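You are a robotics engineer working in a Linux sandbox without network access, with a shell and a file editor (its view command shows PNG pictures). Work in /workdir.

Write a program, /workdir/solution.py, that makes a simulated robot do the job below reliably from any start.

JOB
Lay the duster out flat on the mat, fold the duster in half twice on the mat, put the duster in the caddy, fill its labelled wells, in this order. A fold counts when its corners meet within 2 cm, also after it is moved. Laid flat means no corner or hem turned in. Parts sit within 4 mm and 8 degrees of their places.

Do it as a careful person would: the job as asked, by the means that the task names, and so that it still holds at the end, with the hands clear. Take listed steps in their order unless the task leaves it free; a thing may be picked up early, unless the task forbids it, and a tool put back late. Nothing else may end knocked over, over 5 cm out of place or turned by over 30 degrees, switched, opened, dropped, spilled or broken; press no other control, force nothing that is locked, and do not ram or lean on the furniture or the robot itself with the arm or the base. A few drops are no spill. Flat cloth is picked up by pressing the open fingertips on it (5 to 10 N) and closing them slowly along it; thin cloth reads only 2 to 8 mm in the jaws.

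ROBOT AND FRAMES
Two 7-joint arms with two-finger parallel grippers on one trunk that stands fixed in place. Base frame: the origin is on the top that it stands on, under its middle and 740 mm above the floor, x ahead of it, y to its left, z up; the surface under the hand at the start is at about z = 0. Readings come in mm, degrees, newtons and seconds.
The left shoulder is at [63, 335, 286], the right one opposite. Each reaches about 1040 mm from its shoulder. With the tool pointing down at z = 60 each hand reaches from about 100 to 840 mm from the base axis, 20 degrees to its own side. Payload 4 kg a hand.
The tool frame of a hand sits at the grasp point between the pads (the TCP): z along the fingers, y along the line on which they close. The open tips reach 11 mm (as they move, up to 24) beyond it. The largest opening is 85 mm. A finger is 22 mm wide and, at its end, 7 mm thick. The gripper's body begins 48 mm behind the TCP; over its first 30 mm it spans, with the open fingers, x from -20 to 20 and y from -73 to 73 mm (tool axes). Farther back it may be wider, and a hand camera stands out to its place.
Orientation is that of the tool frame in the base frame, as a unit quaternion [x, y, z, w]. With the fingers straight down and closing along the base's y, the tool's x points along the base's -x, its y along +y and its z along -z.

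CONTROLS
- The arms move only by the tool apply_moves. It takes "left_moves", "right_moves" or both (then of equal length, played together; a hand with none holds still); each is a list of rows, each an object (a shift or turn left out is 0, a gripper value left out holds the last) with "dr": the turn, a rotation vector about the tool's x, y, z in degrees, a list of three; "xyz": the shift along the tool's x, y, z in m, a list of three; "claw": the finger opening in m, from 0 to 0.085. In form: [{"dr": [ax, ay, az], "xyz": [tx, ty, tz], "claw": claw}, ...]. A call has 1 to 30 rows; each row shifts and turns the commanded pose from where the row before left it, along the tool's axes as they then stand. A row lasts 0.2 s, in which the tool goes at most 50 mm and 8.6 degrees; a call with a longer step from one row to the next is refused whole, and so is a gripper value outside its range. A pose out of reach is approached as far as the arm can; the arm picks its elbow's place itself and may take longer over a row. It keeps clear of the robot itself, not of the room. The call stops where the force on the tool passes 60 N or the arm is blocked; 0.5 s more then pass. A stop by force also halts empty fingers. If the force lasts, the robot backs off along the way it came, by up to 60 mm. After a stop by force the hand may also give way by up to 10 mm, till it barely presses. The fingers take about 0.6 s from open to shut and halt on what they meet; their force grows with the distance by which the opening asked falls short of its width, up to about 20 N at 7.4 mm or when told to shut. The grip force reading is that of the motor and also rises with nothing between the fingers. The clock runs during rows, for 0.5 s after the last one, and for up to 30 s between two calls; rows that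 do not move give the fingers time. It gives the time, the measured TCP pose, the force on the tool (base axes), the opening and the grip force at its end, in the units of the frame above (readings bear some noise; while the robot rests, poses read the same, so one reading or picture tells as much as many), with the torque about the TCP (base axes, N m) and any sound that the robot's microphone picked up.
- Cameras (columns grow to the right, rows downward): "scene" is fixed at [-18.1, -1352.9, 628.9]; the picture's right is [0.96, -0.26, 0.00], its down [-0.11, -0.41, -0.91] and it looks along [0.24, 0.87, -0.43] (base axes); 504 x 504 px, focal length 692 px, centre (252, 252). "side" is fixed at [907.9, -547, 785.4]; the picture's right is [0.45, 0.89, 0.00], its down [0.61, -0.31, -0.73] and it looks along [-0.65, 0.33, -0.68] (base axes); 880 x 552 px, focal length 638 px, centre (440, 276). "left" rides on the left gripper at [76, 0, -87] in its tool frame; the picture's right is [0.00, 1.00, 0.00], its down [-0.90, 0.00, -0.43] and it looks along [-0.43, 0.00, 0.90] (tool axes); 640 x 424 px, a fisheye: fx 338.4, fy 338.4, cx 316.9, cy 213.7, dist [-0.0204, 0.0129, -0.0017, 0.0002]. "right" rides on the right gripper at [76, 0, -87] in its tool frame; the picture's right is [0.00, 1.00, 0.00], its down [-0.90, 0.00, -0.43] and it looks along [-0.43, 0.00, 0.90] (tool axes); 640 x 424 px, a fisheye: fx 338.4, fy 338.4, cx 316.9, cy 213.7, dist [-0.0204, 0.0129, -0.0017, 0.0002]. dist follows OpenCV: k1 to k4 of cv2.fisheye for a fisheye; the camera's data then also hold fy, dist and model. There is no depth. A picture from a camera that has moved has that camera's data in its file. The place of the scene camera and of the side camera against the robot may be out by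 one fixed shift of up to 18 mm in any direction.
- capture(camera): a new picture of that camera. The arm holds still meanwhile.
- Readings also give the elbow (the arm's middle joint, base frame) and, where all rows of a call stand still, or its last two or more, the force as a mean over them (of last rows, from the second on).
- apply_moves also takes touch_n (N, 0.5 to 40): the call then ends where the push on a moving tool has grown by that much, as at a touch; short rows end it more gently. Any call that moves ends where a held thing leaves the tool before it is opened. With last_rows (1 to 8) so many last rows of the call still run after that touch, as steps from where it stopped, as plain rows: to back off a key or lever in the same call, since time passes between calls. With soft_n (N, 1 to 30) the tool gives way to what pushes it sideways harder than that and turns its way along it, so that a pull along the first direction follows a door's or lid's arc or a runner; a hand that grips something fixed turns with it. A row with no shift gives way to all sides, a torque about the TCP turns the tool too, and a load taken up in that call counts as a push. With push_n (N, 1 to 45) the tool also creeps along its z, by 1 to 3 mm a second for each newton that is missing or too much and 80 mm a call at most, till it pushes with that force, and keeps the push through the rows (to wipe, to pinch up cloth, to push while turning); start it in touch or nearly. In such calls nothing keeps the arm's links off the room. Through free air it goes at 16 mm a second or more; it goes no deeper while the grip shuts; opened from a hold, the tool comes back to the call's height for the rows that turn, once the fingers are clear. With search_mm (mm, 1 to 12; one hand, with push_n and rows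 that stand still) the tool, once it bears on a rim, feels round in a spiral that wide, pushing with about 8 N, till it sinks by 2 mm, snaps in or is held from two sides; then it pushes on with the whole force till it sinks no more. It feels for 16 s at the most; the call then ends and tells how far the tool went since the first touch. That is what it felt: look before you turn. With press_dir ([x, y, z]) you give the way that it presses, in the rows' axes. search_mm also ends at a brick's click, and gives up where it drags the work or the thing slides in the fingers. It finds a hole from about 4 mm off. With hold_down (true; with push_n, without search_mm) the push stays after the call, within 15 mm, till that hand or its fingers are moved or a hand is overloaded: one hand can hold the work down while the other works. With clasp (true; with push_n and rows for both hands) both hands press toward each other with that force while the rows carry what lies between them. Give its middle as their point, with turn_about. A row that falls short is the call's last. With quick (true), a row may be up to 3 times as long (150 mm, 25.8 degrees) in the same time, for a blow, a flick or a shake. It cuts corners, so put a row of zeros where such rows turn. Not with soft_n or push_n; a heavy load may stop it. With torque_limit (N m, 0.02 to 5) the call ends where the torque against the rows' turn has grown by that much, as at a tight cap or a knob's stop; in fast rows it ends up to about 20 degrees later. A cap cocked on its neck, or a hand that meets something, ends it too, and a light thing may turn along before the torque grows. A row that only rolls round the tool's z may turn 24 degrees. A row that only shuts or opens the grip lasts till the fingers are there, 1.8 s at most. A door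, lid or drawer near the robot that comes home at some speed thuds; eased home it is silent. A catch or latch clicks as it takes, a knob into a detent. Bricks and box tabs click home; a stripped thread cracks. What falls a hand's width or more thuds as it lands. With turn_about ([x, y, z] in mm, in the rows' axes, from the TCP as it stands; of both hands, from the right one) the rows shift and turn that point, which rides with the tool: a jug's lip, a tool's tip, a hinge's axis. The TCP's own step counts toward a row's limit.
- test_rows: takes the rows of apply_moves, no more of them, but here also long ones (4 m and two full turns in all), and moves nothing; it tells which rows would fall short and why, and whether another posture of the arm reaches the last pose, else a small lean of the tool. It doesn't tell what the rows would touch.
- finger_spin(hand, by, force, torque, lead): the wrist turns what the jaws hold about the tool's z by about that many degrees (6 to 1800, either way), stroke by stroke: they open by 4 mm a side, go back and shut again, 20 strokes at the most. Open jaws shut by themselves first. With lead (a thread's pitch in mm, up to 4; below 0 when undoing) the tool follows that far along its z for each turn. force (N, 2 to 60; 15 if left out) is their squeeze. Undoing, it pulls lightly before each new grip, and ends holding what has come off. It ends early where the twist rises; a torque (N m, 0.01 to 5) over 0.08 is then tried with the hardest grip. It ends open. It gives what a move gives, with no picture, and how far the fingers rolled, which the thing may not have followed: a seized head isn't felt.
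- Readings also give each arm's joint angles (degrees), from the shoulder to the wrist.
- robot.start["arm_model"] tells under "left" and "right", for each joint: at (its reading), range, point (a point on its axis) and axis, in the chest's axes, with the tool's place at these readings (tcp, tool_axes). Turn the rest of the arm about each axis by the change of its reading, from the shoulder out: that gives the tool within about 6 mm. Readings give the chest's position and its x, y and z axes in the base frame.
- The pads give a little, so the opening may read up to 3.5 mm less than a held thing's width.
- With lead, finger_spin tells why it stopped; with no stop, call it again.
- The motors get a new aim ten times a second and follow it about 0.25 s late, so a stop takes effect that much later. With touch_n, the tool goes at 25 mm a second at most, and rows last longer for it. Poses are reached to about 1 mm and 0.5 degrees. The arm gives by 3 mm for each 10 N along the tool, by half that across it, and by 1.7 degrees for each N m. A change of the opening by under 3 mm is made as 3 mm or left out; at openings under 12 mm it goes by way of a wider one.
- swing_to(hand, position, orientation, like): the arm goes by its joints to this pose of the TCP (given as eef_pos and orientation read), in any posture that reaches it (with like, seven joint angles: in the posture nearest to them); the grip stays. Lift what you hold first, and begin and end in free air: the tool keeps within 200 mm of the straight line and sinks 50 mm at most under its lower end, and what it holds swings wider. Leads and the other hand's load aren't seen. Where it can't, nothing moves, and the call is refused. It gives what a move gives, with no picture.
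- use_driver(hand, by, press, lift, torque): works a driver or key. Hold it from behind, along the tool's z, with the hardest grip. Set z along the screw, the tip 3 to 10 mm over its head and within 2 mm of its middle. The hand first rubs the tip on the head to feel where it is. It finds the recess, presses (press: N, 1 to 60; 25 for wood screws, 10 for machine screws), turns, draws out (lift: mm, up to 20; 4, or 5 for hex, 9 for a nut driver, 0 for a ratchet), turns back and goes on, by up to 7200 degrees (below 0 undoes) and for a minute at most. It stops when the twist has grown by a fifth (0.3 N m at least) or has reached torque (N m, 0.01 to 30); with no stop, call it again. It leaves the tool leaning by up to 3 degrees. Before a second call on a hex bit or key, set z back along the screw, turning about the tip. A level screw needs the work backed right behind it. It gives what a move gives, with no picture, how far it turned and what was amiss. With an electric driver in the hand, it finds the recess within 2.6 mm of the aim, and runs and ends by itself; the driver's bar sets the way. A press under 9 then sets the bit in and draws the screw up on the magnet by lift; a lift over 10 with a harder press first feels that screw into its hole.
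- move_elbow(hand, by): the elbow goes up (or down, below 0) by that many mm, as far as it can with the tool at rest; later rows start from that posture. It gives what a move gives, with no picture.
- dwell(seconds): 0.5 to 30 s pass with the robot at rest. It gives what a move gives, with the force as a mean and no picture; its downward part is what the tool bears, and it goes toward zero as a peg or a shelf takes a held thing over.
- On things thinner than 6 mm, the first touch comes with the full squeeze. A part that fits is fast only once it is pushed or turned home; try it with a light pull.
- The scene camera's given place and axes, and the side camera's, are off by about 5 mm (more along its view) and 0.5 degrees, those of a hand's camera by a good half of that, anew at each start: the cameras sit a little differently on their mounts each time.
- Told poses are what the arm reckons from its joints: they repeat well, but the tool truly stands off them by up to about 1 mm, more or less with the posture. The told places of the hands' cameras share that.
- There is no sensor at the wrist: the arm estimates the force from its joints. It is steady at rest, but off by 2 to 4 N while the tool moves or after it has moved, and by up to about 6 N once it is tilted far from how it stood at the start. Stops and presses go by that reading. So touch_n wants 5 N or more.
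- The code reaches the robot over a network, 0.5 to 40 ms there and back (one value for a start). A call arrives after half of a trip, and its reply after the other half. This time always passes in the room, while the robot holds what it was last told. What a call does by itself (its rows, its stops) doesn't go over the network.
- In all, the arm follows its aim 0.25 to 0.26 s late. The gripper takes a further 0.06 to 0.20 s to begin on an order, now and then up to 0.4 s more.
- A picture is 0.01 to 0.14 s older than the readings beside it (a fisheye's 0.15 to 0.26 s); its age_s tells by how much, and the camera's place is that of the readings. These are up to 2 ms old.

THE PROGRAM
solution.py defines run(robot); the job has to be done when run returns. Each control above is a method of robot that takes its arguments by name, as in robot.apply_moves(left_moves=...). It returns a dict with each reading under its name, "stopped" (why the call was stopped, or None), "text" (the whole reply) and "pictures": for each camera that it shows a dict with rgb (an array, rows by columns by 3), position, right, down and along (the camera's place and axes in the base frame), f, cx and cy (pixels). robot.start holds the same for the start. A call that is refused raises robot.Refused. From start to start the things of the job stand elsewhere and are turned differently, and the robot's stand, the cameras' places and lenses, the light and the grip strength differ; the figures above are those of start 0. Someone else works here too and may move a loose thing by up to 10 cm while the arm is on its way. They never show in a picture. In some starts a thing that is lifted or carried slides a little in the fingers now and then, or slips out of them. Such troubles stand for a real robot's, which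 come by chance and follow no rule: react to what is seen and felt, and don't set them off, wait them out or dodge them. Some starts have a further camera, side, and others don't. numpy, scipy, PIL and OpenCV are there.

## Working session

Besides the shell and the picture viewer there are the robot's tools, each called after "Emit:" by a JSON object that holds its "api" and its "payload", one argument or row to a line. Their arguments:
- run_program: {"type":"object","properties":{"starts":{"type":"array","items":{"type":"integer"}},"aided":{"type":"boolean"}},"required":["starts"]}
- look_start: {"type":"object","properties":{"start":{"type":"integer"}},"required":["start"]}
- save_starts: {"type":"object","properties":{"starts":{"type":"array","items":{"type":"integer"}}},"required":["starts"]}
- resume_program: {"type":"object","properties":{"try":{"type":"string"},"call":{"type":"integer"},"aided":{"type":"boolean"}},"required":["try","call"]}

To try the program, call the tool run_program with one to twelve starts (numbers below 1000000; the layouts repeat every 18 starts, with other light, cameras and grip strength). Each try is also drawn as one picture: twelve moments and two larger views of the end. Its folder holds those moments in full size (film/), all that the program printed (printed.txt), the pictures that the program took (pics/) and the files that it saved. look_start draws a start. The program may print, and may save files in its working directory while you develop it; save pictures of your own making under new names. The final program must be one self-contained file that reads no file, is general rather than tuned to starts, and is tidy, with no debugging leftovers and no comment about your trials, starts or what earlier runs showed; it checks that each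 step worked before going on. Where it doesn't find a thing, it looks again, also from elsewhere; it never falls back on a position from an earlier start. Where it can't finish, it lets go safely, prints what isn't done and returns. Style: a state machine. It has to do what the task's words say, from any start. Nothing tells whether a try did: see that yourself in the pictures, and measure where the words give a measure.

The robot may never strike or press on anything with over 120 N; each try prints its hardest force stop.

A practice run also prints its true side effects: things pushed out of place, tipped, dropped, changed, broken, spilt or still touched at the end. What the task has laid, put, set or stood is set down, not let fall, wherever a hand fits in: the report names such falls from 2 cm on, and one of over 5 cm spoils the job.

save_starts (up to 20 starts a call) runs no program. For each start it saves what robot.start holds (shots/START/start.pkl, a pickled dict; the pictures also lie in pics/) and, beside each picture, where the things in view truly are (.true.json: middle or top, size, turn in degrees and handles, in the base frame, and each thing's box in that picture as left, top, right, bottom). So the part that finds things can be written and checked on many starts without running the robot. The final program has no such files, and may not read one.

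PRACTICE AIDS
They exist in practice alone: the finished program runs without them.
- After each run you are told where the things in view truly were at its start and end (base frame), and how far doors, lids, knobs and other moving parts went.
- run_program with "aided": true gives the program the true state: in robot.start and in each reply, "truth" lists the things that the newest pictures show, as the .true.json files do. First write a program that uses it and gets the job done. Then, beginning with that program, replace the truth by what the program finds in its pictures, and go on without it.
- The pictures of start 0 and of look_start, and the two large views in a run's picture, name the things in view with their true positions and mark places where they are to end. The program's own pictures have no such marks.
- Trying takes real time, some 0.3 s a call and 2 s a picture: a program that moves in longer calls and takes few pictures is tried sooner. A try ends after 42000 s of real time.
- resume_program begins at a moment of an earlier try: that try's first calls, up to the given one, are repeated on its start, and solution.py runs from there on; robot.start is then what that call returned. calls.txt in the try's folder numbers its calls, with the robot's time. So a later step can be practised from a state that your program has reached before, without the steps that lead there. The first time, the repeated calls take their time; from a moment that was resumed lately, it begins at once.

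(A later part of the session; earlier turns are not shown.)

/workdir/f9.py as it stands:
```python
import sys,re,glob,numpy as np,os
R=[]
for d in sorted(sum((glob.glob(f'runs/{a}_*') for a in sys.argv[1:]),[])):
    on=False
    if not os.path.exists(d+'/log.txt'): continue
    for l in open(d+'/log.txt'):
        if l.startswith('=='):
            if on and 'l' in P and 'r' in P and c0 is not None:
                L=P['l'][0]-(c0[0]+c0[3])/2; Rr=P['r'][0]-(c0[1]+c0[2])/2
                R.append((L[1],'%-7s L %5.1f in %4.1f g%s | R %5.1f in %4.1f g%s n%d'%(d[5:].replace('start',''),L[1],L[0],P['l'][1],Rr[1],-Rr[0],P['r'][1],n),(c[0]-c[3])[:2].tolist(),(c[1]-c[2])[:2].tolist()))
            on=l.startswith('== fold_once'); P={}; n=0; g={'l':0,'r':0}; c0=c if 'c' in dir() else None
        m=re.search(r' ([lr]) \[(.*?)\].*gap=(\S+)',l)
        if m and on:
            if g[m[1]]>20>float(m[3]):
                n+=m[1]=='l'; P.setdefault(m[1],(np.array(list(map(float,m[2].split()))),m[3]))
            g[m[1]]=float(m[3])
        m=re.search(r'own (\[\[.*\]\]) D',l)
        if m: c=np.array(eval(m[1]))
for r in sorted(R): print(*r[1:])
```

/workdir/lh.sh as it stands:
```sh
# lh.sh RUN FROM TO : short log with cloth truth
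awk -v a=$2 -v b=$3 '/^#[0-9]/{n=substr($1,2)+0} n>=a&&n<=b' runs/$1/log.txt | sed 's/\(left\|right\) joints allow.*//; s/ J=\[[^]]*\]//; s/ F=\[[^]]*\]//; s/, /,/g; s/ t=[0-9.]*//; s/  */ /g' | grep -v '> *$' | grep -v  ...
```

Emit:
{"api": "run_program", "payload": {
  "starts": [95,96,97,98,99,100,101,102,103,104,105,106],
  "aided": true
}}

```text
start 95: the program ran to its end; ended at 454 s after 227 calls; force stops 0; side effects: duster is still touched; picture: runs/175_start95/film.png
truly, at the start (base frame, mm): duster middle [466.0, -448.0, 17.0], its own corners [[320.0, -467.0, 12.0], [471.0, -601.0, 5.0], [582.0, -484.0, 5.0], [443.0, -305.0, 5.0]], 35% lying open; mat top [110.0, -103.0, 2.0], turned 45.0 degrees; caddy top [463.0, -447.0, 4.0], turned 47.0 degrees; caddy middle [490.0, -419.0, 13.0], turned -43.0 degrees; tool oil dropper middle [228.0, -455.0, 54.0], turned -172.0 degrees; polish tin middle [323.0, -252.0, 24.0], turned -44.0 degrees; grease stick middle [263.0, -380.0, 40.0], turned 171.0 degrees; round brush middle [295.0, -304.0, 53.0], turned -50.0 degrees; spark plug socket middle [641.0, -624.0, 32.0], turned -66.0 degrees; deep twenty-four socket middle [584.0, -682.0, 33.0], turned -57.0 degrees; drive adaptor middle [705.0, -565.0, 20.0], turned -58.0 degrees; short thirty-two socket middle [524.0, -744.0, 19.0], turned 151.0 degrees
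truly, at the end (base frame, mm): duster middle [230.0, -2.0, 5.0], its own corners [[381.0, 130.0, 1.0], [95.0, -89.0, 3.0], [131.0, -209.0, 7.0], [444.0, -48.0, 1.0]], 71% lying open; mat top [110.0, -103.0, 2.0], turned 45.0 degrees; caddy top [463.0, -447.0, 4.0], turned 47.0 degrees; caddy middle [490.0, -419.0, 13.0], turned -43.0 degrees; tool oil dropper middle [580.0, -128.0, 54.0], turned -172.0 degrees; polish tin middle [700.0, -315.0, 23.0], turned -43.0 degrees; grease stick middle [631.0, -179.0, 40.0], turned 141.0 degrees; round brush middle [680.0, -229.0, 53.0], turned -65.0 degrees
lay_anew: the duster does not lie open
lay_anew: the duster does not lie open
Not done: lay the duster flat, fold it once, fold it again, put it in the caddy, put the oil in its well, put the polish in its well, put the grease in its well, put the brush in its well.

start 96: the program ran to its end; ended at 740 s after 345 calls; force stops 0; side effects: none; picture: runs/175_start96/film.png
truly, at the start (base frame, mm): duster middle [397.0, -514.0, 17.0], its own corners [[255.0, -551.0, 12.0], [421.0, -664.0, 5.0], [517.0, -535.0, 5.0], [356.0, -374.0, 5.0]], 35% lying open; mat top [110.0, -103.0, 2.0], turned 45.0 degrees; caddy top [394.0, -513.0, 4.0], turned 54.0 degrees; caddy middle [417.0, -481.0, 13.0], turned -36.0 degrees; tool oil dropper middle [256.0, -383.0, 54.0], turned 10.0 degrees; polish tin middle [415.0, -163.0, 24.0], turned 163.0 degrees; grease stick middle [164.0, -302.0, 42.0], turned 2.0 degrees; round brush middle [323.0, -303.0, 53.0], turned -28.0 degrees; deep twenty-four socket middle [584.0, -682.0, 33.0], turned -57.0 degrees; short thirty-two socket middle [524.0, -744.0, 19.0], turned 151.0 degrees; spark plug socket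 middle [641.0, -624.0, 32.0], turned -66.0 degrees; tall socket extension middle [638.0, -740.0, 63.0], turned -75.0 degrees; deep eighteen socket middle [576.0, -797.0, 33.0], turned 165.0 degrees; deep twenty-seven socket middle [698.0, -679.0, 33.0], turned -60.0 degrees; drive adaptor middle [705.0, -565.0, 20.0], turned -58.0 degrees; short twenty-four socket middle [756.0, -619.0, 19.0], turned 175.0 degrees
truly, at the end (base frame, mm): duster middle [173.0, -17.0, 7.0], its own corners [[335.0, 171.0, 6.0], [227.0, -116.0, 3.0], [201.0, -140.0, 5.0], [227.0, -151.0, 17.0]], 44% lying open; mat top [110.0, -103.0, 2.0], turned 45.0 degrees; caddy top [394.0, -513.0, 4.0], turned 54.0 degrees; caddy middle [417.0, -481.0, 13.0], turned -36.0 degrees; tool oil dropper middle [645.0, -192.0, 54.0], turned 9.0 degrees; polish tin middle [713.0, -328.0, 23.0], turned 161.0 degrees; grease stick middle [592.0, -140.0, 40.0], turned 108.0 degrees; round brush middle [697.0, -243.0, 53.0], turned -39.0 degrees
park: a move was stopped: stopped in row 13 (right hand): the held thing left the tool; the commanded pose is now the measured one
lay_anew: the duster does not lie open
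lay_anew: the duster does not lie open
lay_anew: a move was stopped: stopped in row 4 (right hand): the held thing left the tool; the commanded pose is now the measured one
lay_anew: a move was stopped: stopped in row 4 (right hand): the held thing left the tool; the commanded pose is now the measured one
lay_anew: a pinch was stopped: stopped in row 8 (right hand): the held thing left the tool; the commanded pose is now the measured one
lay_anew: the left hand has no cloth
Not done: lay the duster flat, fold it once, fold it again, put it in the caddy, put the oil in its well, put the polish in its well, put the grease in its well, put the brush in its well.

start 97: the program ran to its end; ended at 589 s after 286 calls; force stops 0; side effects: none; picture: runs/175_start97/film.png
truly, at the start (base frame, mm): duster middle [437.0, -494.0, 17.0], its own corners [[291.0, -505.0, 12.0], [434.0, -647.0, 5.0], [551.0, -537.0, 5.0], [423.0, -349.0, 5.0]], 35% lying open; mat top [110.0, -103.0, 2.0], turned 45.0 degrees; caddy top [435.0, -493.0, 4.0], turned 44.0 degrees; caddy middle [463.0, -466.0, 13.0], turned -46.0 degrees; tool oil dropper middle [218.0, -432.0, 54.0], turned 139.0 degrees; polish tin middle [372.0, -196.0, 24.0], turned -146.0 degrees; grease stick middle [393.0, -261.0, 40.0], turned 37.0 degrees; round brush middle [272.0, -324.0, 53.0], turned -59.0 degrees; spark plug socket middle [641.0, -624.0, 32.0], turned -66.0 degrees; deep twenty-four socket middle [584.0, -682.0, 33.0], turned -57.0 degrees; drive adaptor middle [705.0, -565.0, 20.0], turned -58.0 degrees; short thirty-two socket middle [524.0, -744.0, 19.0], turned 151.0 degrees; tall socket extension middle [638.0, -740.0, 63.0], turned -75.0 degrees; deep twenty-seven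 socket middle [698.0, -679.0, 33.0], turned -60.0 degrees
truly, at the end (base frame, mm): duster middle [202.0, 71.0, 8.0], its own corners [[357.0, 186.0, 6.0], [99.0, -45.0, 3.0], [112.0, -113.0, 3.0], [368.0, 131.0, 5.0]], 45% lying open; mat top [110.0, -103.0, 2.0], turned 45.0 degrees; caddy top [435.0, -493.0, 4.0], turned 44.0 degrees; caddy middle [463.0, -466.0, 13.0], turned -46.0 degrees; tool oil dropper middle [599.0, -148.0, 54.0], turned -71.0 degrees; polish tin middle [717.0, -335.0, 23.0], turned -145.0 degrees; grease stick middle [700.0, -251.0, 40.0], turned 37.0 degrees; round brush middle [650.0, -200.0, 53.0], turned -74.0 degrees
lay_anew: the duster does not lie open
lay_anew: the duster does not lie open
lay_anew: a move was stopped: stopped in row 3 (left hand): the held thing left the tool; the commanded pose is now the measured one
Not done: lay the duster flat, fold it once, fold it again, put it in the caddy, put the oil in its well, put the polish in its well, put the grease in its well, put the brush in its well.

start 98: the program ran to its end; ended at 734 s after 338 calls; force stops 0; side effects: none; picture: runs/175_start98/film.png
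truly, at the start (base frame, mm): duster middle [383.0, -504.0, 17.0], its own corners [[239.0, -529.0, 12.0], [396.0, -656.0, 5.0], [501.0, -534.0, 5.0], [354.0, -361.0, 5.0]], 35% lying open; mat top [110.0, -103.0, 2.0], turned 45.0 degrees; caddy top [381.0, -503.0, 4.0], turned 50.0 degrees; caddy middle [406.0, -473.0, 13.0], turned -40.0 degrees; tool oil dropper middle [200.0, -438.0, 54.0], turned -49.0 degrees; polish tin middle [222.0, -360.0, 23.0], turned 78.0 degrees; grease stick middle [164.0, -401.0, 40.0], turned -56.0 degrees; round brush middle [326.0, -264.0, 53.0], turned -43.0 degrees; spark plug socket middle [641.0, -623.0, 32.0], turned -66.0 degrees; deep twenty-four socket middle [585.0, -682.0, 33.0], turned -57.0 degrees; short thirty-two socket middle [524.0, -744.0, 19.0], turned 151.0 degrees; drive adaptor middle [705.0, -565.0, 20.0], turned -58.0 degrees; tall socket extension middle [639.0, -740.0, 63.0], turned -75.0 degrees; deep twenty-seven socket middle [699.0, -679.0, 33.0], turned -60.0 degrees; deep eighteen socket middle [576.0, -797.0, 33.0], turned 165.0 degrees; short twenty-four socket middle [756.0, -619.0, 19.0], turned 175.0 degrees
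truly, at the end (base frame, mm): duster middle [275.0, -11.0, 6.0], its own corners [[379.0, 220.0, 3.0], [51.0, 72.0, 7.0], [182.0, -160.0, 6.0], [472.0, -107.0, 1.0]], 86% lying open; mat top [110.0, -103.0, 2.0], turned 45.0 degrees; caddy top [381.0, -503.0, 4.0], turned 50.0 degrees; caddy middle [406.0, -473.0, 13.0], turned -40.0 degrees; tool oil dropper middle [632.0, -180.0, 54.0], turned -48.0 degrees; polish tin middle [681.0, -261.0, 23.0], turned 153.0 degrees; grease stick middle [580.0, -127.0, 40.0], turned 154.0 degrees; round brush middle [715.0, -331.0, 53.0], turned -46.0 degrees
smooth: the duster does not lie flat
smooth: the duster does not lie flat
Not done: lay the duster flat, fold it once, fold it again, put it in the caddy, put the oil in its well, put the polish in its well, put the grease in its well, put the brush in its well.

start 99: the program ran to its end; ended at 554 s after 253 calls; force stops 0; side effects: none; picture: runs/175_start99/film.png
truly, at the start (base frame, mm): duster middle [409.0, -511.0, 17.0], its own corners [[263.0, -524.0, 12.0], [407.0, -664.0, 5.0], [523.0, -552.0, 5.0], [393.0, -367.0, 5.0]], 35% lying open; mat top [110.0, -103.0, 2.0], turned 45.0 degrees; caddy top [407.0, -510.0, 4.0], turned 45.0 degrees; caddy middle [434.0, -483.0, 13.0], turned -45.0 degrees; tool oil dropper middle [206.0, -420.0, 54.0], turned -105.0 degrees; polish tin middle [362.0, -257.0, 23.0], turned 96.0 degrees; grease stick middle [258.0, -356.0, 40.0], turned -135.0 degrees; round brush middle [316.0, -374.0, 53.0], turned -57.0 degrees; deep twenty-four socket middle [584.0, -682.0, 33.0], turned -57.0 degrees; spark plug socket middle [641.0, -624.0, 32.0], turned -66.0 degrees; short thirty-two socket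 middle [524.0, -744.0, 19.0], turned 151.0 degrees; tall socket extension middle [638.0, -740.0, 63.0], turned -75.0 degrees; drive adaptor middle [705.0, -565.0, 20.0], turned -58.0 degrees
truly, at the end (base frame, mm): duster middle [204.0, -134.0, 4.0], its own corners [[182.0, 119.0, 5.0], [3.0, -184.0, 3.0], [208.0, -381.0, 1.0], [450.0, -116.0, 1.0]], 93% lying open; mat top [110.0, -103.0, 2.0], turned 45.0 degrees; caddy top [406.0, -510.0, 4.0], turned 45.0 degrees; caddy middle [433.0, -483.0, 13.0], turned -45.0 degrees; tool oil dropper middle [596.0, -151.0, 54.0], turned -83.0 degrees; polish tin middle [716.0, -334.0, 23.0], turned 96.0 degrees; grease stick middle [648.0, -199.0, 40.0], turned -135.0 degrees; round brush middle [700.0, -250.0, 53.0], turned -57.0 degrees
smooth: a move fell short of its pose
smooth: a move fell short of its pose
smooth: a move fell short of its pose
smooth: a move fell short of its pose
smooth: a move fell short of its pose
smooth: a move fell short of its pose
smooth: a move fell short of its pose
Not done: lay the duster flat, fold it once, fold it again, put it in the caddy, put the oil in its well, put the polish in its well, put the grease in its well, put the brush in its well.

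start 100: the program ran to its end; ended at 798 s after 387 calls; force stops 0; side effects: none; picture: runs/175_start100/film.png
truly, at the start (base frame, mm): duster middle [475.0, -422.0, 17.0], its own corners [[329.0, -411.0, 12.0], [450.0, -572.0, 5.0], [582.0, -480.0, 5.0], [482.0, -276.0, 5.0]], 34% lying open; mat top [110.0, -103.0, 2.0], turned 45.0 degrees; caddy top [473.0, -420.0, 4.0], turned 36.0 degrees; caddy middle [505.0, -398.0, 13.0], turned -54.0 degrees; tool oil dropper middle [239.0, -440.0, 54.0], turned -92.0 degrees; polish tin middle [356.0, -237.0, 23.0], turned -18.0 degrees; grease stick middle [458.0, -188.0, 40.0], turned -69.0 degrees; round brush middle [283.0, -365.0, 53.0], turned -75.0 degrees; deep twenty-four socket middle [584.0, -682.0, 33.0], turned -57.0 degrees; short thirty-two socket middle [524.0, -744.0, 19.0], turned 151.0 degrees; spark plug socket middle [641.0, -624.0, 32.0], turned -66.0 degrees; tall socket extension middle [638.0, -740.0, 63.0], turned -75.0 degrees; deep eighteen socket middle [576.0, -797.0, 33.0], turned 165.0 degrees; drive adaptor middle [705.0, -565.0, 20.0], turned -58.0 degrees; deep twenty-seven socket middle [698.0, -679.0, 33.0], turned -60.0 degrees; short twenty-four socket middle [756.0, -619.0, 19.0], turned 175.0 degrees
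truly, at the end (base frame, mm): duster middle [476.0, -424.0, 8.0], its own corners [[483.0, -289.0, 5.0], [473.0, -295.0, 10.0], [509.0, -316.0, 12.0], [488.0, -320.0, 9.0]], 28% lying open; mat top [110.0, -103.0, 2.0], turned 45.0 degrees; caddy top [473.0, -420.0, 4.0], turned 36.0 degrees; caddy middle [505.0, -397.0, 13.0], turned -54.0 degrees; tool oil dropper middle [572.0, -127.0, 54.0], turned -99.0 degrees; polish tin middle [679.0, -257.0, 23.0], turned -34.0 degrees; grease stick middle [726.0, -307.0, 40.0], turned -70.0 degrees; round brush middle [623.0, -172.0, 53.0], turned -90.0 degrees; spark plug socket middle [641.0, -624.0, 32.0], turned -66.0 degrees; deep twenty-four socket middle [584.0, -682.0, 33.0], turned -57.0 degrees; drive adaptor middle [705.0, -565.0, 20.0], turned -58.0 degrees; short thirty-two socket middle [524.0, -744.0, 19.0], turned 151.0 degrees; tall socket extension middle [638.0, -740.0, 63.0], turned -75.0 degrees; deep twenty-seven socket middle [698.0, -679.0, 33.0], turned -60.0 degrees; short twenty-four socket middle [756.0, -619.0, 19.0], turned 175.0 degrees; deep eighteen socket middle [576.0, -797.0, 33.0], turned 165.0 degrees
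fold_once: the duster was not pinched evenly
lay_anew: a move was stopped: stopped in row 3 (right hand): the held thing left the tool; the commanded pose is now the measured one
fold_once: the duster does not rise evenly
fold_once: the duster does not rise evenly
fold_once: the duster does not rise evenly
fold_once: the duster does not rise evenly
The job is done.

start 101: the program ran to its end; ended at 772 s after 352 calls; force stops 0; side effects: none; picture: runs/175_start101/film.png
truly, at the start (base frame, mm): duster middle [464.0, -454.0, 17.0], its own corners [[320.0, -486.0, 12.0], [483.0, -606.0, 5.0], [583.0, -480.0, 5.0], [428.0, -313.0, 5.0]], 35% lying open; mat top [110.0, -103.0, 2.0], turned 45.0 degrees; caddy top [461.0, -454.0, 4.0], turned 52.0 degrees; caddy middle [485.0, -423.0, 13.0], turned -38.0 degrees; tool oil dropper middle [174.0, -433.0, 54.0], turned -163.0 degrees; polish tin middle [370.0, -238.0, 23.0], turned 126.0 degrees; grease stick middle [277.0, -375.0, 40.0], turned 76.0 degrees; round brush middle [311.0, -289.0, 53.0], turned -53.0 degrees; deep twenty-four socket middle [584.0, -682.0, 33.0], turned -57.0 degrees; short thirty-two socket middle [524.0, -744.0, 19.0], turned 151.0 degrees; spark plug socket middle [641.0, -624.0, 32.0], turned -66.0 degrees; tall socket extension middle [638.0, -740.0, 63.0], turned -75.0 degrees; deep eighteen socket middle [576.0, -797.0, 33.0], turned 165.0 degrees; drive adaptor middle [705.0, -565.0, 20.0], turned -58.0 degrees; deep twenty-seven socket middle [698.0, -679.0, 33.0], turned -60.0 degrees
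truly, at the end (base frame, mm): duster middle [286.0, -43.0, 10.0], its own corners [[306.0, 108.0, 10.0], [133.0, -67.0, 9.0], [278.0, -266.0, 3.0], [448.0, -99.0, 3.0]], 60% lying open; mat top [110.0, -103.0, 2.0], turned 45.0 degrees; caddy top [461.0, -453.0, 4.0], turned 52.0 degrees; caddy middle [484.0, -422.0, 13.0], turned -38.0 degrees; tool oil dropper middle [579.0, -129.0, 54.0], turned 167.0 degrees; polish tin middle [734.0, -313.0, 23.0], turned 126.0 degrees; grease stick middle [628.0, -179.0, 40.0], turned -12.0 degrees; round brush middle [684.0, -229.0, 53.0], turned -53.0 degrees
park: a move was stopped: stopped in row 9 (right hand): the held thing left the tool; the commanded pose is now the measured one
smooth: the duster does not lie flat
smooth: the duster does not lie flat
lay_anew: a move was stopped: stopped in row 6 (left hand): the arm was blocked (upper arm on something outside); the commanded pose is now the measured one
Not done: lay the duster flat, fold it once, fold it again, put it in the caddy, put the oil in its well, put the polish in its well, put the grease in its well, put the brush in its well.

start 102: the program ran to its end; ended at 725 s after 336 calls; force stops 0; side effects: none; picture: runs/175_start102/film.png
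truly, at the start (base frame, mm): duster middle [470.0, -455.0, 17.0], its own corners [[325.0, -478.0, 12.0], [479.0, -608.0, 5.0], [587.0, -488.0, 5.0], [443.0, -312.0, 5.0]], 35% lying open; mat top [110.0, -103.0, 2.0], turned 45.0 degrees; caddy top [468.0, -454.0, 4.0], turned 49.0 degrees; caddy middle [493.0, -425.0, 13.0], turned -41.0 degrees; tool oil dropper middle [431.0, -216.0, 54.0], turned -153.0 degrees; polish tin middle [358.0, -268.0, 23.0], turned -32.0 degrees; grease stick middle [248.0, -443.0, 40.0], turned -13.0 degrees; round brush middle [284.0, -373.0, 53.0], turned -13.0 degrees; deep twenty-four socket middle [584.0, -682.0, 33.0], turned -57.0 degrees; short thirty-two socket middle [524.0, -744.0, 19.0], turned 151.0 degrees; spark plug socket middle [641.0, -624.0, 32.0], turned -66.0 degrees; tall socket extension middle [638.0, -740.0, 63.0], turned -75.0 degrees; deep eighteen socket middle [576.0, -797.0, 33.0], turned 165.0 degrees; drive adaptor middle [705.0, -565.0, 20.0], turned -58.0 degrees
truly, at the end (base frame, mm): duster middle [208.0, -140.0, 5.0], its own corners [[197.0, 115.0, 6.0], [47.0, -173.0, 3.0], [203.0, -384.0, 2.0], [453.0, -129.0, 1.0]], 92% lying open; mat top [110.0, -103.0, 2.0], turned 45.0 degrees; caddy top [468.0, -454.0, 4.0], turned 49.0 degrees; caddy middle [493.0, -425.0, 13.0], turned -41.0 degrees; tool oil dropper middle [697.0, -314.0, 54.0], turned -158.0 degrees; polish tin middle [680.0, -227.0, 23.0], turned -9.0 degrees; grease stick middle [543.0, -161.0, 40.0], turned -13.0 degrees; round brush middle [611.0, -161.0, 53.0], turned -13.0 degrees
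park: the polish is not in the hand
smooth: a move fell short of its pose
smooth: a move fell short of its pose
smooth: a move fell short of its pose
smooth: a move fell short of its pose
smooth: a move fell short of its pose
smooth: a move fell short of its pose
smooth: a move fell short of its pose
Not done: lay the duster flat, fold it once, fold it again, put it in the caddy, put the oil in its well, put the polish in its well, put the grease in its well, put the brush in its well.

start 103: the program ran to its end; ended at 568 s after 273 calls; force stops 0; side effects: none; picture: runs/175_start103/film.png
truly, at the start (base frame, mm): duster middle [440.0, -480.0, 17.0], its own corners [[293.0, -486.0, 12.0], [431.0, -633.0, 5.0], [552.0, -527.0, 5.0], [430.0, -335.0, 5.0]], 35% lying open; mat top [110.0, -103.0, 2.0], turned 45.0 degrees; caddy top [438.0, -479.0, 4.0], turned 42.0 degrees; caddy middle [467.0, -453.0, 13.0], turned -48.0 degrees; tool oil dropper middle [213.0, -437.0, 54.0], turned 8.0 degrees; polish tin middle [357.0, -204.0, 24.0], turned -16.0 degrees; grease stick middle [252.0, -367.0, 40.0], turned -11.0 degrees; round brush middle [354.0, -317.0, 53.0], turned -47.0 degrees; deep twenty-four socket middle [584.0, -682.0, 33.0], turned -57.0 degrees; spark plug socket middle [641.0, -624.0, 32.0], turned -66.0 degrees; short thirty-two socket middle [524.0, -744.0, 19.0], turned 151.0 degrees; tall socket extension middle [638.0, -740.0, 63.0], turned -75.0 degrees; drive adaptor middle [705.0, -565.0, 20.0], turned -58.0 degrees
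truly, at the end (base frame, mm): duster middle [281.0, -4.0, 5.0], its own corners [[396.0, 221.0, 6.0], [60.0, 99.0, 11.0], [158.0, -138.0, 8.0], [483.0, -110.0, 12.0]], 90% lying open; mat top [110.0, -103.0, 2.0], turned 45.0 degrees; caddy top [438.0, -479.0, 4.0], turned 42.0 degrees; caddy middle [467.0, -453.0, 13.0], turned -48.0 degrees; tool oil dropper middle [595.0, -146.0, 54.0], turned 24.0 degrees; polish tin middle [714.0, -332.0, 23.0], turned -18.0 degrees; grease stick middle [645.0, -197.0, 40.0], turned 93.0 degrees; round brush middle [696.0, -249.0, 53.0], turned -47.0 degrees
smooth: the duster does not lie flat
Not done: lay the duster flat, fold it once, fold it again, put it in the caddy, put the oil in its well, put the polish in its well, put the grease in its well, put the brush in its well.

start 104: the program ran to its end; ended at 1054 s after 523 calls; force stops 0; side effects: none; picture: runs/175_start104/film.png
truly, at the start (base frame, mm): duster middle [434.0, -515.0, 17.0], its own corners [[290.0, -540.0, 12.0], [447.0, -667.0, 5.0], [553.0, -546.0, 5.0], [405.0, -372.0, 5.0]], 35% lying open; mat top [110.0, -103.0, 2.0], turned 45.0 degrees; caddy top [432.0, -514.0, 4.0], turned 50.0 degrees; caddy middle [457.0, -484.0, 13.0], turned -40.0 degrees; tool oil dropper middle [188.0, -400.0, 54.0], turned 135.0 degrees; polish tin middle [336.0, -277.0, 23.0], turned -133.0 degrees; grease stick middle [244.0, -361.0, 40.0], turned 47.0 degrees; round brush middle [297.0, -336.0, 53.0], turned -26.0 degrees; deep twenty-four socket middle [584.0, -682.0, 33.0], turned -57.0 degrees; short thirty-two socket middle [524.0, -744.0, 19.0], turned 151.0 degrees; spark plug socket middle [641.0, -624.0, 32.0],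 turned -66.0 degrees
truly, at the end (base frame, mm): duster middle [198.0, -125.0, 4.0], its own corners [[220.0, 100.0, 4.0], [444.0, -102.0, 3.0], [212.0, -370.0, 6.0], [24.0, -140.0, 8.0]], 91% lying open; mat top [110.0, -103.0, 2.0], turned 45.0 degrees; caddy top [432.0, -514.0, 4.0], turned 50.0 degrees; caddy middle [457.0, -484.0, 13.0], turned -40.0 degrees; tool oil dropper middle [596.0, -146.0, 54.0], turned 90.0 degrees; polish tin middle [713.0, -333.0, 23.0], turned -133.0 degrees; grease stick middle [646.0, -198.0, 40.0], turned 167.0 degrees; round brush middle [699.0, -250.0, 53.0], turned -55.0 degrees
g outside); the commanded pose is now the measured one
recover: a move was stopped: stopped in row 4 (left hand): the arm was blocked (upper arm on something outside); the commanded pose is now the measured one
recover: a move was stopped: stopped in row 4 (left hand): the arm was blocked (upper arm on something outside); the commanded pose is now the measured one
recover: a move was stopped: stopped in row 4 (left hand): the arm was blocked (upper arm on something outside); the commanded pose is now the measured one
recover: a move was stopped: stopped in row 4 (left hand): the arm was blocked (upper arm on something outside); the commanded pose is now the measured one
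recover: a move was stopped: stopped in row 4 (left hand): the arm was blocked (upper arm on something outside); the commanded pose is now the measured one
recover: a move was stopped: stopped in row 5 (left hand): the arm was blocked (upper arm on something outside); the commanded pose is now the measured one
recover: a move was stopped: stopped in row 5 (left hand): the arm was blocked (upper arm on something outside); the commanded pose is now the measured one
recover: a move was stopped: stopped in row 5 (left hand): the arm was blocked (upper arm on something outside); the commanded pose is now the measured one
recover: a move was stopped: stopped in row 5 (left hand): the arm was blocked (upper arm on something outside); the commanded pose is now the measured one
recover: a move was stopped: stopped in row 5 (left hand): the arm was blocked (upper arm on something outside); the commanded pose is now the measured one
recover: a move was stopped: stopped in row 5 (left hand): the arm was blocked (upper arm on something outside); the commanded pose is now the measured one
recover: a move was stopped: stopped in row 5 (left hand): the arm was blocked (upper arm on something outside); the commanded pose is now the measured one
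recover: a move was stopped: stopped in row 5 (left hand): the arm was blocked (upper arm on something outside); the commanded pose is now the measured one
smooth: a move fell short of its pose
smooth: a move fell short of its pose
smooth: a move fell short of its pose
smooth: a move fell short of its pose
smooth: a move fell short of its pose
smooth: a move fell short of its pose
Not done: lay the duster flat, fold it once, fold it again, put it in the caddy, put the oil in its well, put the polish in its well, put the grease in its well, put the brush in its well.

start 105: the program ran to its end; ended at 574 s after 283 calls; force stops 0; side effects: none; picture: runs/175_start105/film.png
truly, at the start (base frame, mm): duster middle [387.0, -528.0, 17.0], its own corners [[241.0, -531.0, 12.0], [377.0, -680.0, 5.0], [499.0, -575.0, 5.0], [380.0, -382.0, 5.0]], 34% lying open; mat top [110.0, -103.0, 2.0], turned 45.0 degrees; caddy top [385.0, -526.0, 4.0], turned 41.0 degrees; caddy middle [415.0, -501.0, 13.0], turned -49.0 degrees; tool oil dropper middle [220.0, -458.0, 54.0], turned -64.0 degrees; polish tin middle [426.0, -239.0, 23.0], turned 106.0 degrees; grease stick middle [262.0, -380.0, 40.0], turned -72.0 degrees; round brush middle [301.0, -332.0, 53.0], turned -40.0 degrees; deep twenty-four socket middle [585.0, -682.0, 33.0], turned -57.0 degrees; short thirty-two socket middle [524.0, -744.0, 19.0], turned 151.0 degrees; spark plug socket middle [641.0, -623.0, 32.0], turned -66.0 degrees; tall socket extension middle [639.0, -740.0, 63.0], turned -75.0 degrees; deep eighteen socket middle [576.0, -797.0, 33.0], turned 165.0 degrees; deep twenty-seven socket middle [699.0, -679.0, 33.0], turned -60.0 degrees; drive adaptor middle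 [705.0, -565.0, 20.0], turned -58.0 degrees; short twenty-four socket middle [756.0, -619.0, 19.0], turned 175.0 degrees
truly, at the end (base frame, mm): duster middle [243.0, 30.0, 5.0], its own corners [[412.0, 54.0, 1.0], [88.0, -101.0, 3.0], [187.0, -152.0, 22.0], [448.0, 80.0, 1.0]], 58% lying open; mat top [110.0, -103.0, 2.0], turned 45.0 degrees; caddy top [385.0, -526.0, 4.0], turned 41.0 degrees; caddy middle [415.0, -501.0, 13.0], turned -49.0 degrees; tool oil dropper middle [595.0, -145.0, 54.0], turned -62.0 degrees; polish tin middle [715.0, -331.0, 23.0], turned 97.0 degrees; grease stick middle [645.0, -196.0, 40.0], turned -87.0 degrees; round brush middle [697.0, -248.0, 53.0], turned -70.0 degrees
park: a move was stopped: stopped in row 8 (right hand): the held thing left the tool; the commanded pose is now the measured one
fold_once: the duster does not rise evenly
lay_anew: the duster does not lie open
lay_anew: the duster does not lie open
Not done: lay the duster flat, fold it once, fold it again, put it in the caddy, put the oil in its well, put the polish in its well, put the grease in its well, put the brush in its well.

start 106: the program ran to its end; ended at 665 s after 309 calls; force stops 0; side effects: none; picture: runs/175_start106/film.png
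truly, at the start (base frame, mm): duster middle [471.0, -451.0, 17.0], its own corners [[329.0, -489.0, 12.0], [496.0, -602.0, 5.0], [591.0, -472.0, 5.0], [430.0, -312.0, 5.0]], 35% lying open; mat top [110.0, -103.0, 2.0], turned 45.0 degrees; caddy top [469.0, -450.0, 4.0], turned 55.0 degrees; caddy middle [491.0, -419.0, 13.0], turned -35.0 degrees; tool oil dropper middle [200.0, -504.0, 54.0], turned -159.0 degrees; polish tin middle [381.0, -212.0, 23.0], turned 88.0 degrees; grease stick middle [316.0, -273.0, 40.0], turned 41.0 degrees; round brush middle [230.0, -375.0, 53.0], turned -62.0 degrees; deep twenty-four socket middle [584.0, -682.0, 33.0], turned -57.0 degrees; short thirty-two socket middle [524.0, -744.0, 19.0], turned 151.0 degrees; spark plug socket middle [641.0, -624.0, 32.0], turned -66.0 degrees; tall socket extension middle [638.0, -740.0, 63.0], turned -75.0 degrees; deep eighteen socket middle [576.0, -797.0, 33.0], turned 165.0 degrees; deep twenty-seven socket middle [698.0, -679.0, 33.0], turned -60.0 degrees; drive adaptor middle [705.0, -565.0, 20.0], turned -58.0 degrees; short twenty-four socket middle [756.0, -619.0, 19.0], turned 175.0 degrees
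truly, at the end (base frame, mm): duster middle [178.0, -132.0, 4.0], its own corners [[412.0, -106.0, 3.0], [196.0, -380.0, 1.0], [1.0, -198.0, 10.0], [225.0, 68.0, 3.0]], 81% lying open; mat top [110.0, -103.0, 2.0], turned 45.0 degrees; caddy top [469.0, -450.0, 4.0], turned 55.0 degrees; caddy middle [491.0, -419.0, 13.0], turned -35.0 degrees; tool oil dropper middle [576.0, -126.0, 54.0], turned -159.0 degrees; polish tin middle [729.0, -313.0, 23.0], turned 88.0 degrees; grease stick middle [679.0, -229.0, 40.0], turned 41.0 degrees; round brush middle [627.0, -177.0, 53.0], turned -77.0 degrees
lay_anew: the duster does not lie open
smooth: a move fell short of its pose
smooth: a move fell short of its pose
smooth: a move fell short of its pose
smooth: a move fell short of its pose
smooth: a move fell short of its pose
smooth: a move fell short of its pose
smooth: a move fell short of its pose
Not done: lay the duster flat, fold it once, fold it again, put it in the caddy, put the oil in its well, put the polish in its well, put the grease in its well, put the brush in its well.
```

```bash
cd /workdir; python res.py 175 | cut -c1-420; python f9.py 175 | cut -c1-120
```

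```text
175_start95 wells 0 lay_anew#104 <lay_anew#104 the duster does not lie open> lay_anew#156 lay_anew#162 lay_anew#168 lay_anew#173 lay_anew#178 lay_anew#215 lay_anew#220 end [[357,-48,2],[416,63,6],[81,170,0]] 421/421
175_start96 wells 0 <park#25 row 13 (right hand): the held thing left the> lay_anew#131 <lay_anew#131 the duster does not lie open> lay_anew#179 lay_anew#235 lay_anew#241 <lay_anew#241 row 4 (right hand): the held thing left the > lay_anew#259 lay_anew#278 <lay_anew#278 a pinch was stopped: stopped in row 8 (right> lay_anew#295 <lay_anew#295 the left hand has no cloth> lay_anew#338 end [[279,127,-3],[315,126,-1],[304
175_start97 wells 0 lay_anew#115 <lay_anew#115 the duster does not lie open> lay_anew#177 lay_anew#182 lay_anew#215 lay_anew#220 lay_anew#226 lay_anew#231 <lay_anew#231 row 3 (left hand): the held thing left the t> lay_anew#278 end [[346,-19,-3],[385,38,-3],[31,47,-1]] 387/387
175_start98 wells 0 lay_anew#108 lay_anew#182 lay_anew#305 lay_anew#311 lay_anew#316 lay_anew#321 lay_anew#326 lay_anew#331 end [[337,-127,4],[408,129,3],[166,297,-2]] 457/458
175_start99 wells 0 lay_anew#108 <smooth#131 a move fell short of its pose> end [[341,88,-2],[335,372,-4],[-23,356,-4]] 501/501
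175_start100 wells 0 <fold_once#87 the duster was not pinched evenly> lay_anew#137 <lay_anew#137 row 3 (right hand): the held thing left the > lay_anew#158 <fold_once#200 the duster does not rise evenly> mat A[-9, 57] [[9,-8,2],[-7,6,4],[16,-8,3]] 27/27 end [[11,-3,5],[0,38,7],[18,26,4]] 42/42
175_start101 wells 0 <park#41 row 9 (right hand): the held thing left the > lay_anew#151 lay_anew#201 lay_anew#259 lay_anew#264 lay_anew#270 lay_anew#275 lay_anew#280 lay_anew#285 <lay_anew#285 row 6 (left hand): the arm was blocked (uppe> end [[246,2,-1],[284,245,-7],[46,247,-7]] 375/375
175_start102 wells 0 <park#25 the polish is not in the hand> lay_anew#122 <smooth#145 a move fell short of its pose> end [[310,98,-3],[349,357,-4],[-8,354,-5]] 499/499
175_start103 wells 0 lay_anew#106 lay_anew#234 lay_anew#240 lay_anew#245 lay_anew#250 lay_anew#255 lay_anew#260 lay_anew#265 end [[324,-151,5],[422,86,2],[172,296,6]] 472/472
175_start104 wells 0 lay_anew#111 <smooth#142 row 5 (left hand): the arm was blocked (uppe> <recover#156 row 4 (left hand): the arm was blocked (uppe> lay_anew#286 lay_anew#292 lay_anew#298 <smooth#317 a move fell short of its pose> end [[-16,301,-1],[338,327,2],[308,31,4]] 470/470
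175_start105 wells 0 <park#12 row 8 (right hand): the held thing left the > <fold_once#107 the duster does not rise evenly> lay_anew#159 <lay_anew#159 the duster does not lie open> lay_anew#199 lay_anew#205 lay_anew#211 lay_anew#216 lay_anew#221 lay_anew#270 lay_anew#276 end [[339,-120,2],[305,-14,21],[-43,7,0]] 403/403
175_start106 wells 0 lay_anew#110 lay_anew#115 <lay_anew#115 the duster does not lie open> lay_anew#149 lay_anew#155 <smooth#190 a move fell short of its pose> end [[346,41,-2],[355,-226,7],[9,-256,0]] 449/449
175_100 L -184.3 in -151.4 g4.9 | R 175.2 in -144.1 g2.0 n1 [-354, 8] [-358, -17]
175_100 L -183.5 in -146.9 g2.3 | R 176.1 in -141.3 g2.0 n1 [-357, -5] [-357, -6]
175_100 L -182.8 in -151.2 g2.0 | R 175.4 in -145.0 g2.0 n1 [-353, 14] [-358, -16]
175_100 L -182.3 in -151.1 g4.3 | R 174.2 in -141.8 g4.9 n1 [-353, 22] [-358, -2]
175_100 L -179.8 in -151.5 g4.1 | R 176.4 in -144.9 g2.0 n1 [-351, 5] [-356, -26]
175_100 L  -2.9 in 26.0 g3.5 | R  -2.9 in 34.9 g3.2 n1 [-8, -4] [-8, -8]
175_100 L  -2.8 in 25.6 g4.3 | R  -0.2 in 34.5 g2.0 n1 [-3, -322] [-4, -321]
175_106 L  -2.7 in 27.5 g2.3 | R   0.0 in 29.9 g2.3 n1 [-7, -6] [-7, -7]
175_102 L  -2.0 in 30.3 g2.5 | R  -0.9 in 29.7 g1.9 n1 [-7, -9] [-7, -8]
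175_99  L  -1.6 in 31.2 g2.5 | R  -2.3 in 29.0 g2.5 n1 [-10, -9] [-9, -7]
175_95  L  -0.3 in 31.3 g1.9 | R   0.6 in 29.3 g1.9 n1 [-7, -9] [-8, -8]
175_105 L   0.2 in 31.5 g2.4 | R   1.5 in 28.2 g1.9 n1 [-7, -9] [-6, -8]
175_101 L   0.4 in 29.3 g2.0 | R   0.2 in 29.1 g2.0 n1 [-8, -10] [-6, -11]
175_104 L   0.4 in 30.2 g2.4 | R  -0.9 in 29.6 g2.1 n1 [-8, -11] [-6, -10]
175_98  L   0.4 in 28.8 g2.0 | R   0.9 in 32.7 g2.0 n1 [-5, -8] [-6, -9]
175_105 L   1.3 in 32.1 g2.4 | R   0.9 in 28.6 g1.9 n1 [-6, -299] [-8, -278]
175_96  L   1.6 in 28.0 g2.9 | R   0.3 in 31.2 g1.9 n1 [-22, -23] [-5, -8]
175_97  L   1.9 in 31.6 g1.9 | R   1.5 in 28.4 g1.9 n1 [-6, -10] [-7, -9]
175_103 L   2.2 in 28.3 g2.3 | R   0.0 in 29.4 g1.9 n1 [-24, -20] [-8, -9]
```

```bash
cd /workdir; for s in 103 96 97; do n=$(grep -m1 '== fold_once' runs/175_start$s/log.txt | cut -d' ' -f5); m=$(grep -m1 '== align' runs/175_start$s/log.txt | cut -d' ' -f5); sh lh.sh 175_start$s $n $m 130 | grep -v ' ap r '; echo; done
```

```text
#88 capture right own [[-99,-132,3],[259,-133,1],[264,223,1],[-93,223,12]] D 508/508 open 1.0 top 12.0
 cloth [[-96,-130],[259,-131],[265,223],[-93,227]] sides [354.5 353.6 358. 357. ] area 0.965 blunt [14.1 17. 15.6 15.6]
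== fold_once after call 88 rt=297 cpu=8
#89 ap l [-53.3 107.5 190.7] gap=36.5 
#90 ap l [-68.2 49.1 83.1] gap=36.5 
#91 capture left own [[-99,-132,3],[259,-133,1],[264,223,1],[-93,223,12]] D 508/508 open 1.0 top 12.0
 cloth_tip [ -95.6 -127. 4. ]
 cloth_tip [-99.1 237.4 4. ]
#92 ap l [-67.8 49.3 83.4] gap=36.5 
#93 ap l [-68.6 48.5 28.2] gap=36.5 
#94 ap l [-67.7 47.7 27.8] gap=2.3 
 own [[-103,-112,4],[259,-116,1],[267,204,1],[-93,205,13]] D 486/486 open 0.92 top 21.0
#95 ap l [-67.7 48.2 28.2] gap=2.3 
 own [[-103,-112,4],[258,-117,1],[267,204,1],[-93,205,12]] D 486/486 open 0.92 top 22.0
#96 ap l [-48.8 47.1 85. ] gap=2.3 
 own [[-83,-89,3],[274,-95,1],[280,187,1],[-78,177,12]] D 456/456 open 0.78 top 75.0
#97 capture left own [[-83,-89,3],[274,-95,1],[280,187,1],[-78,177,12]] D 456/456 open 0.78 top 75.0
 cloth_tip [-81.3 -82.8 4. ]
 cloth_tip [-84.8 189.2 4. ]
#98 ap l [-45.3 47.2 219.3] gap=2.3 
 own [[-80,47,33],[274,39,30],[285,54,31],[-71,66,39]] D 365/365 open 0.09 top 209.0
#99 ap l [-49.9 -23.5 218.6] gap=2.3 
 own [[-84,-29,32],[268,-37,31],[281,-15,31],[-74,-9,38]] D 365/365 open 0.1 top 210.0
#100 ap l [-65.1 209.2 37. ] gap=2.3 
 own [[-100,47,14],[260,44,2],[268,53,1],[-76,67,3]] D 368/368 open 0.5 top 27.0
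#101 ap l [-65.1 209.2 37. ] gap=36.5 
 own [[-100,47,14],[260,44,2],[268,53,1],[-76,67,3]] D 368/368 open 0.53 top 17.0
#102 ap l [-65.1 208.2 126.2] gap=36.5 
#103 ap l [-69.8 270.6 300.8] gap=85.1 
#104 capture right own [[-100,47,14],[260,44,2],[268,53,1],[-76,67,3]] D 368/368 open 0.53 top 17.0
 cloth [[-103,45],[261,47],[275,225],[-91,225]] sides [364.5 179.3 365.7 180.5] area 0.493 blunt [12.7 26.9 14.1 13.4]
== align after call 106 rt=369 cpu=8
== lay_anew after call 106 rt=369 cpu=8

#113 capture right own [[-98,-131,4],[260,-132,1],[260,223,1],[-95,221,11]] D 503/503 open 0.99 top 11.0
 cloth [[-93,-129],[260,-129],[262,222],[-92,224]] sides [353.4 351.4 354. 352.8] area 0.944 blunt [14.1 17. 17. 15.6]
== fold_once after call 113 rt=398 cpu=12
#114 ap l [-54.4 106. 189.8] gap=35.5 
#115 ap l [-68.8 47. 82.8] gap=35.5 
#116 capture left own [[-98,-131,4],[260,-132,1],[260,223,1],[-95,221,11]] D 503/503 open 0.99 top 11.0
 cloth_tip [ -90.8 -131.1 4. ]
 cloth_tip [-90.8 227.7 4. ]
#117 ap l [-68.7 46.9 83.1] gap=35.5 
#118 ap l [-69.5 46.5 28.9] gap=35.5 
#119 ap l [-68.5 46.6 27.4] gap=2.9 
 own [[-102,-116,4],[260,-117,1],[262,205,1],[-95,205,12]] D 485/485 open 0.91 top 19.0
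#120 ap l [-68.8 46.9 27.6] gap=2.6 
 own [[-101,-115,4],[260,-117,1],[262,205,1],[-95,205,12]] D 484/484 open 0.91 top 19.0
#121 ap l [-51. 46.6 84.8] gap=2.6 
 own [[-84,-93,4],[275,-93,1],[274,189,1],[-81,177,12]] D 455/455 open 0.78 top 74.0
#122 capture left own [[-84,-93,4],[275,-93,1],[274,189,1],[-81,177,12]] D 455/455 open 0.78 top 74.0
 cloth_tip [-75.7 -92.3 4. ]
 cloth_tip [-77.1 183.2 4. ]
#123 ap l [-45.6 46. 218.8] gap=2.6 
 own [[-83,47,34],[275,40,30],[283,47,31],[-70,66,36]] D 366/366 open 0.1 top 208.0
#124 ap l [-50.6 -23.4 219.4] gap=2.6 
 own [[-87,-25,34],[272,-35,31],[278,-23,31],[-74,-8,36]] D 365/365 open 0.1 top 208.0
#125 ap l [-69.7 207.7 36.6] gap=2.6 
 own [[-103,46,3],[256,45,2],[262,53,1],[-81,69,3]] D 365/365 open 0.49 top 26.0
#126 ap l [-69.7 207.5 36.5] gap=36.8 
 own [[-103,46,3],[257,45,2],[262,53,1],[-81,69,3]] D 365/365 open 0.52 top 18.0
#127 ap l [-69.6 207.7 126.9] gap=36.5 
#128 ap l [-73.7 269.7 299.3] gap=85.1 
#129 capture right own [[-103,46,3],[257,45,2],[262,53,1],[-81,69,3]] D 365/365 open 0.52 top 18.0
 cloth [[-97,48],[259,46],[272,225],[-95,224]] sides [356.3 179.9 367.3 176.4] area 0.488 blunt [12.7 22.6 12.7 12.7]
== align after call 131 rt=510 cpu=12
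== lay_anew after call 131 rt=510 cpu=12

#97 capture right own [[-96,-132,3],[261,-134,1],[265,223,1],[-94,223,3]] D 506/506 open 1.0 top 10.0
 cloth [[-94,-130],[259,-133],[263,222],[-93,220]] sides [353.7 354.4 355.6 350.8] area 0.965 blunt [12.7 17. 17. 14.1]
== fold_once after call 97 rt=287 cpu=8
#98 ap l [-49.6 107.5 190.8] gap=35.7 
#99 ap l [-64.1 48.4 83.6] gap=35.7 
#100 capture left own [[-96,-132,3],[261,-134,1],[265,223,1],[-94,223,3]] D 506/506 open 1.0 top 10.0
 cloth_tip [ -92.2 -127.2 4. ]
 cloth_tip [-92.9 214.8 4. ]
#101 ap l [-63.9 48.6 83.9] gap=35.7 
#102 ap l [-63.7 48. 27.7] gap=35.7 
#103 ap l [-63.4 47.4 27.4] gap=1.9 
 own [[-100,-114,3],[262,-117,1],[266,205,1],[-94,204,3]] D 485/485 open 0.92 top 21.0
#104 ap l [-64.1 48.6 28. ] gap=1.9 
 own [[-100,-113,3],[260,-117,1],[266,205,1],[-94,204,3]] D 485/485 open 0.92 top 21.0
#105 ap l [-45. 47.5 84.6] gap=1.9 
 own [[-81,-88,3],[277,-95,1],[280,188,1],[-78,181,3]] D 455/455 open 0.79 top 75.0
#106 capture left own [[-81,-88,3],[277,-95,1],[280,188,1],[-78,181,3]] D 455/455 open 0.79 top 75.0
 cloth_tip [-77.9 -84.8 4. ]
 cloth_tip [-76.5 173.9 4. ]
#107 ap l [-41.3 48.2 218.7] gap=1.9 
 own [[-78,46,34],[276,35,32],[285,50,32],[-71,57,36]] D 363/363 open 0.09 top 210.0
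#108 ap l [-45.7 -21.6 219. ] gap=1.9 
 own [[-83,-28,35],[272,-38,31],[281,-21,31],[-76,-18,37]] D 364/364 open 0.09 top 209.0
#109 ap l [-62.9 210.6 36.5] gap=1.9 
 own [[-99,49,6],[260,45,1],[267,54,2],[-93,59,3]] D 366/366 open 0.5 top 26.0
#110 ap l [-62.9 210.6 36.4] gap=36.1 
 own [[-99,49,6],[260,45,1],[267,54,2],[-93,59,3]] D 366/366 open 0.52 top 18.0
#111 ap l [-63.1 209.9 126.5] gap=36.1 
#112 ap l [-66. 273.9 300.6] gap=84.7 
#113 capture right own [[-99,49,6],[260,45,1],[267,54,2],[-93,59,3]] D 366/366 open 0.52 top 18.0
 cloth [[-101,49],[257,45],[274,226],[-96,226]] sides [358.8 181.3 369.5 177.1] area 0.497 blunt [14.1 25.5 14.1 15.6]
== align after call 115 rt=398 cpu=9
== lay_anew after call 115 rt=398 cpu=9
```

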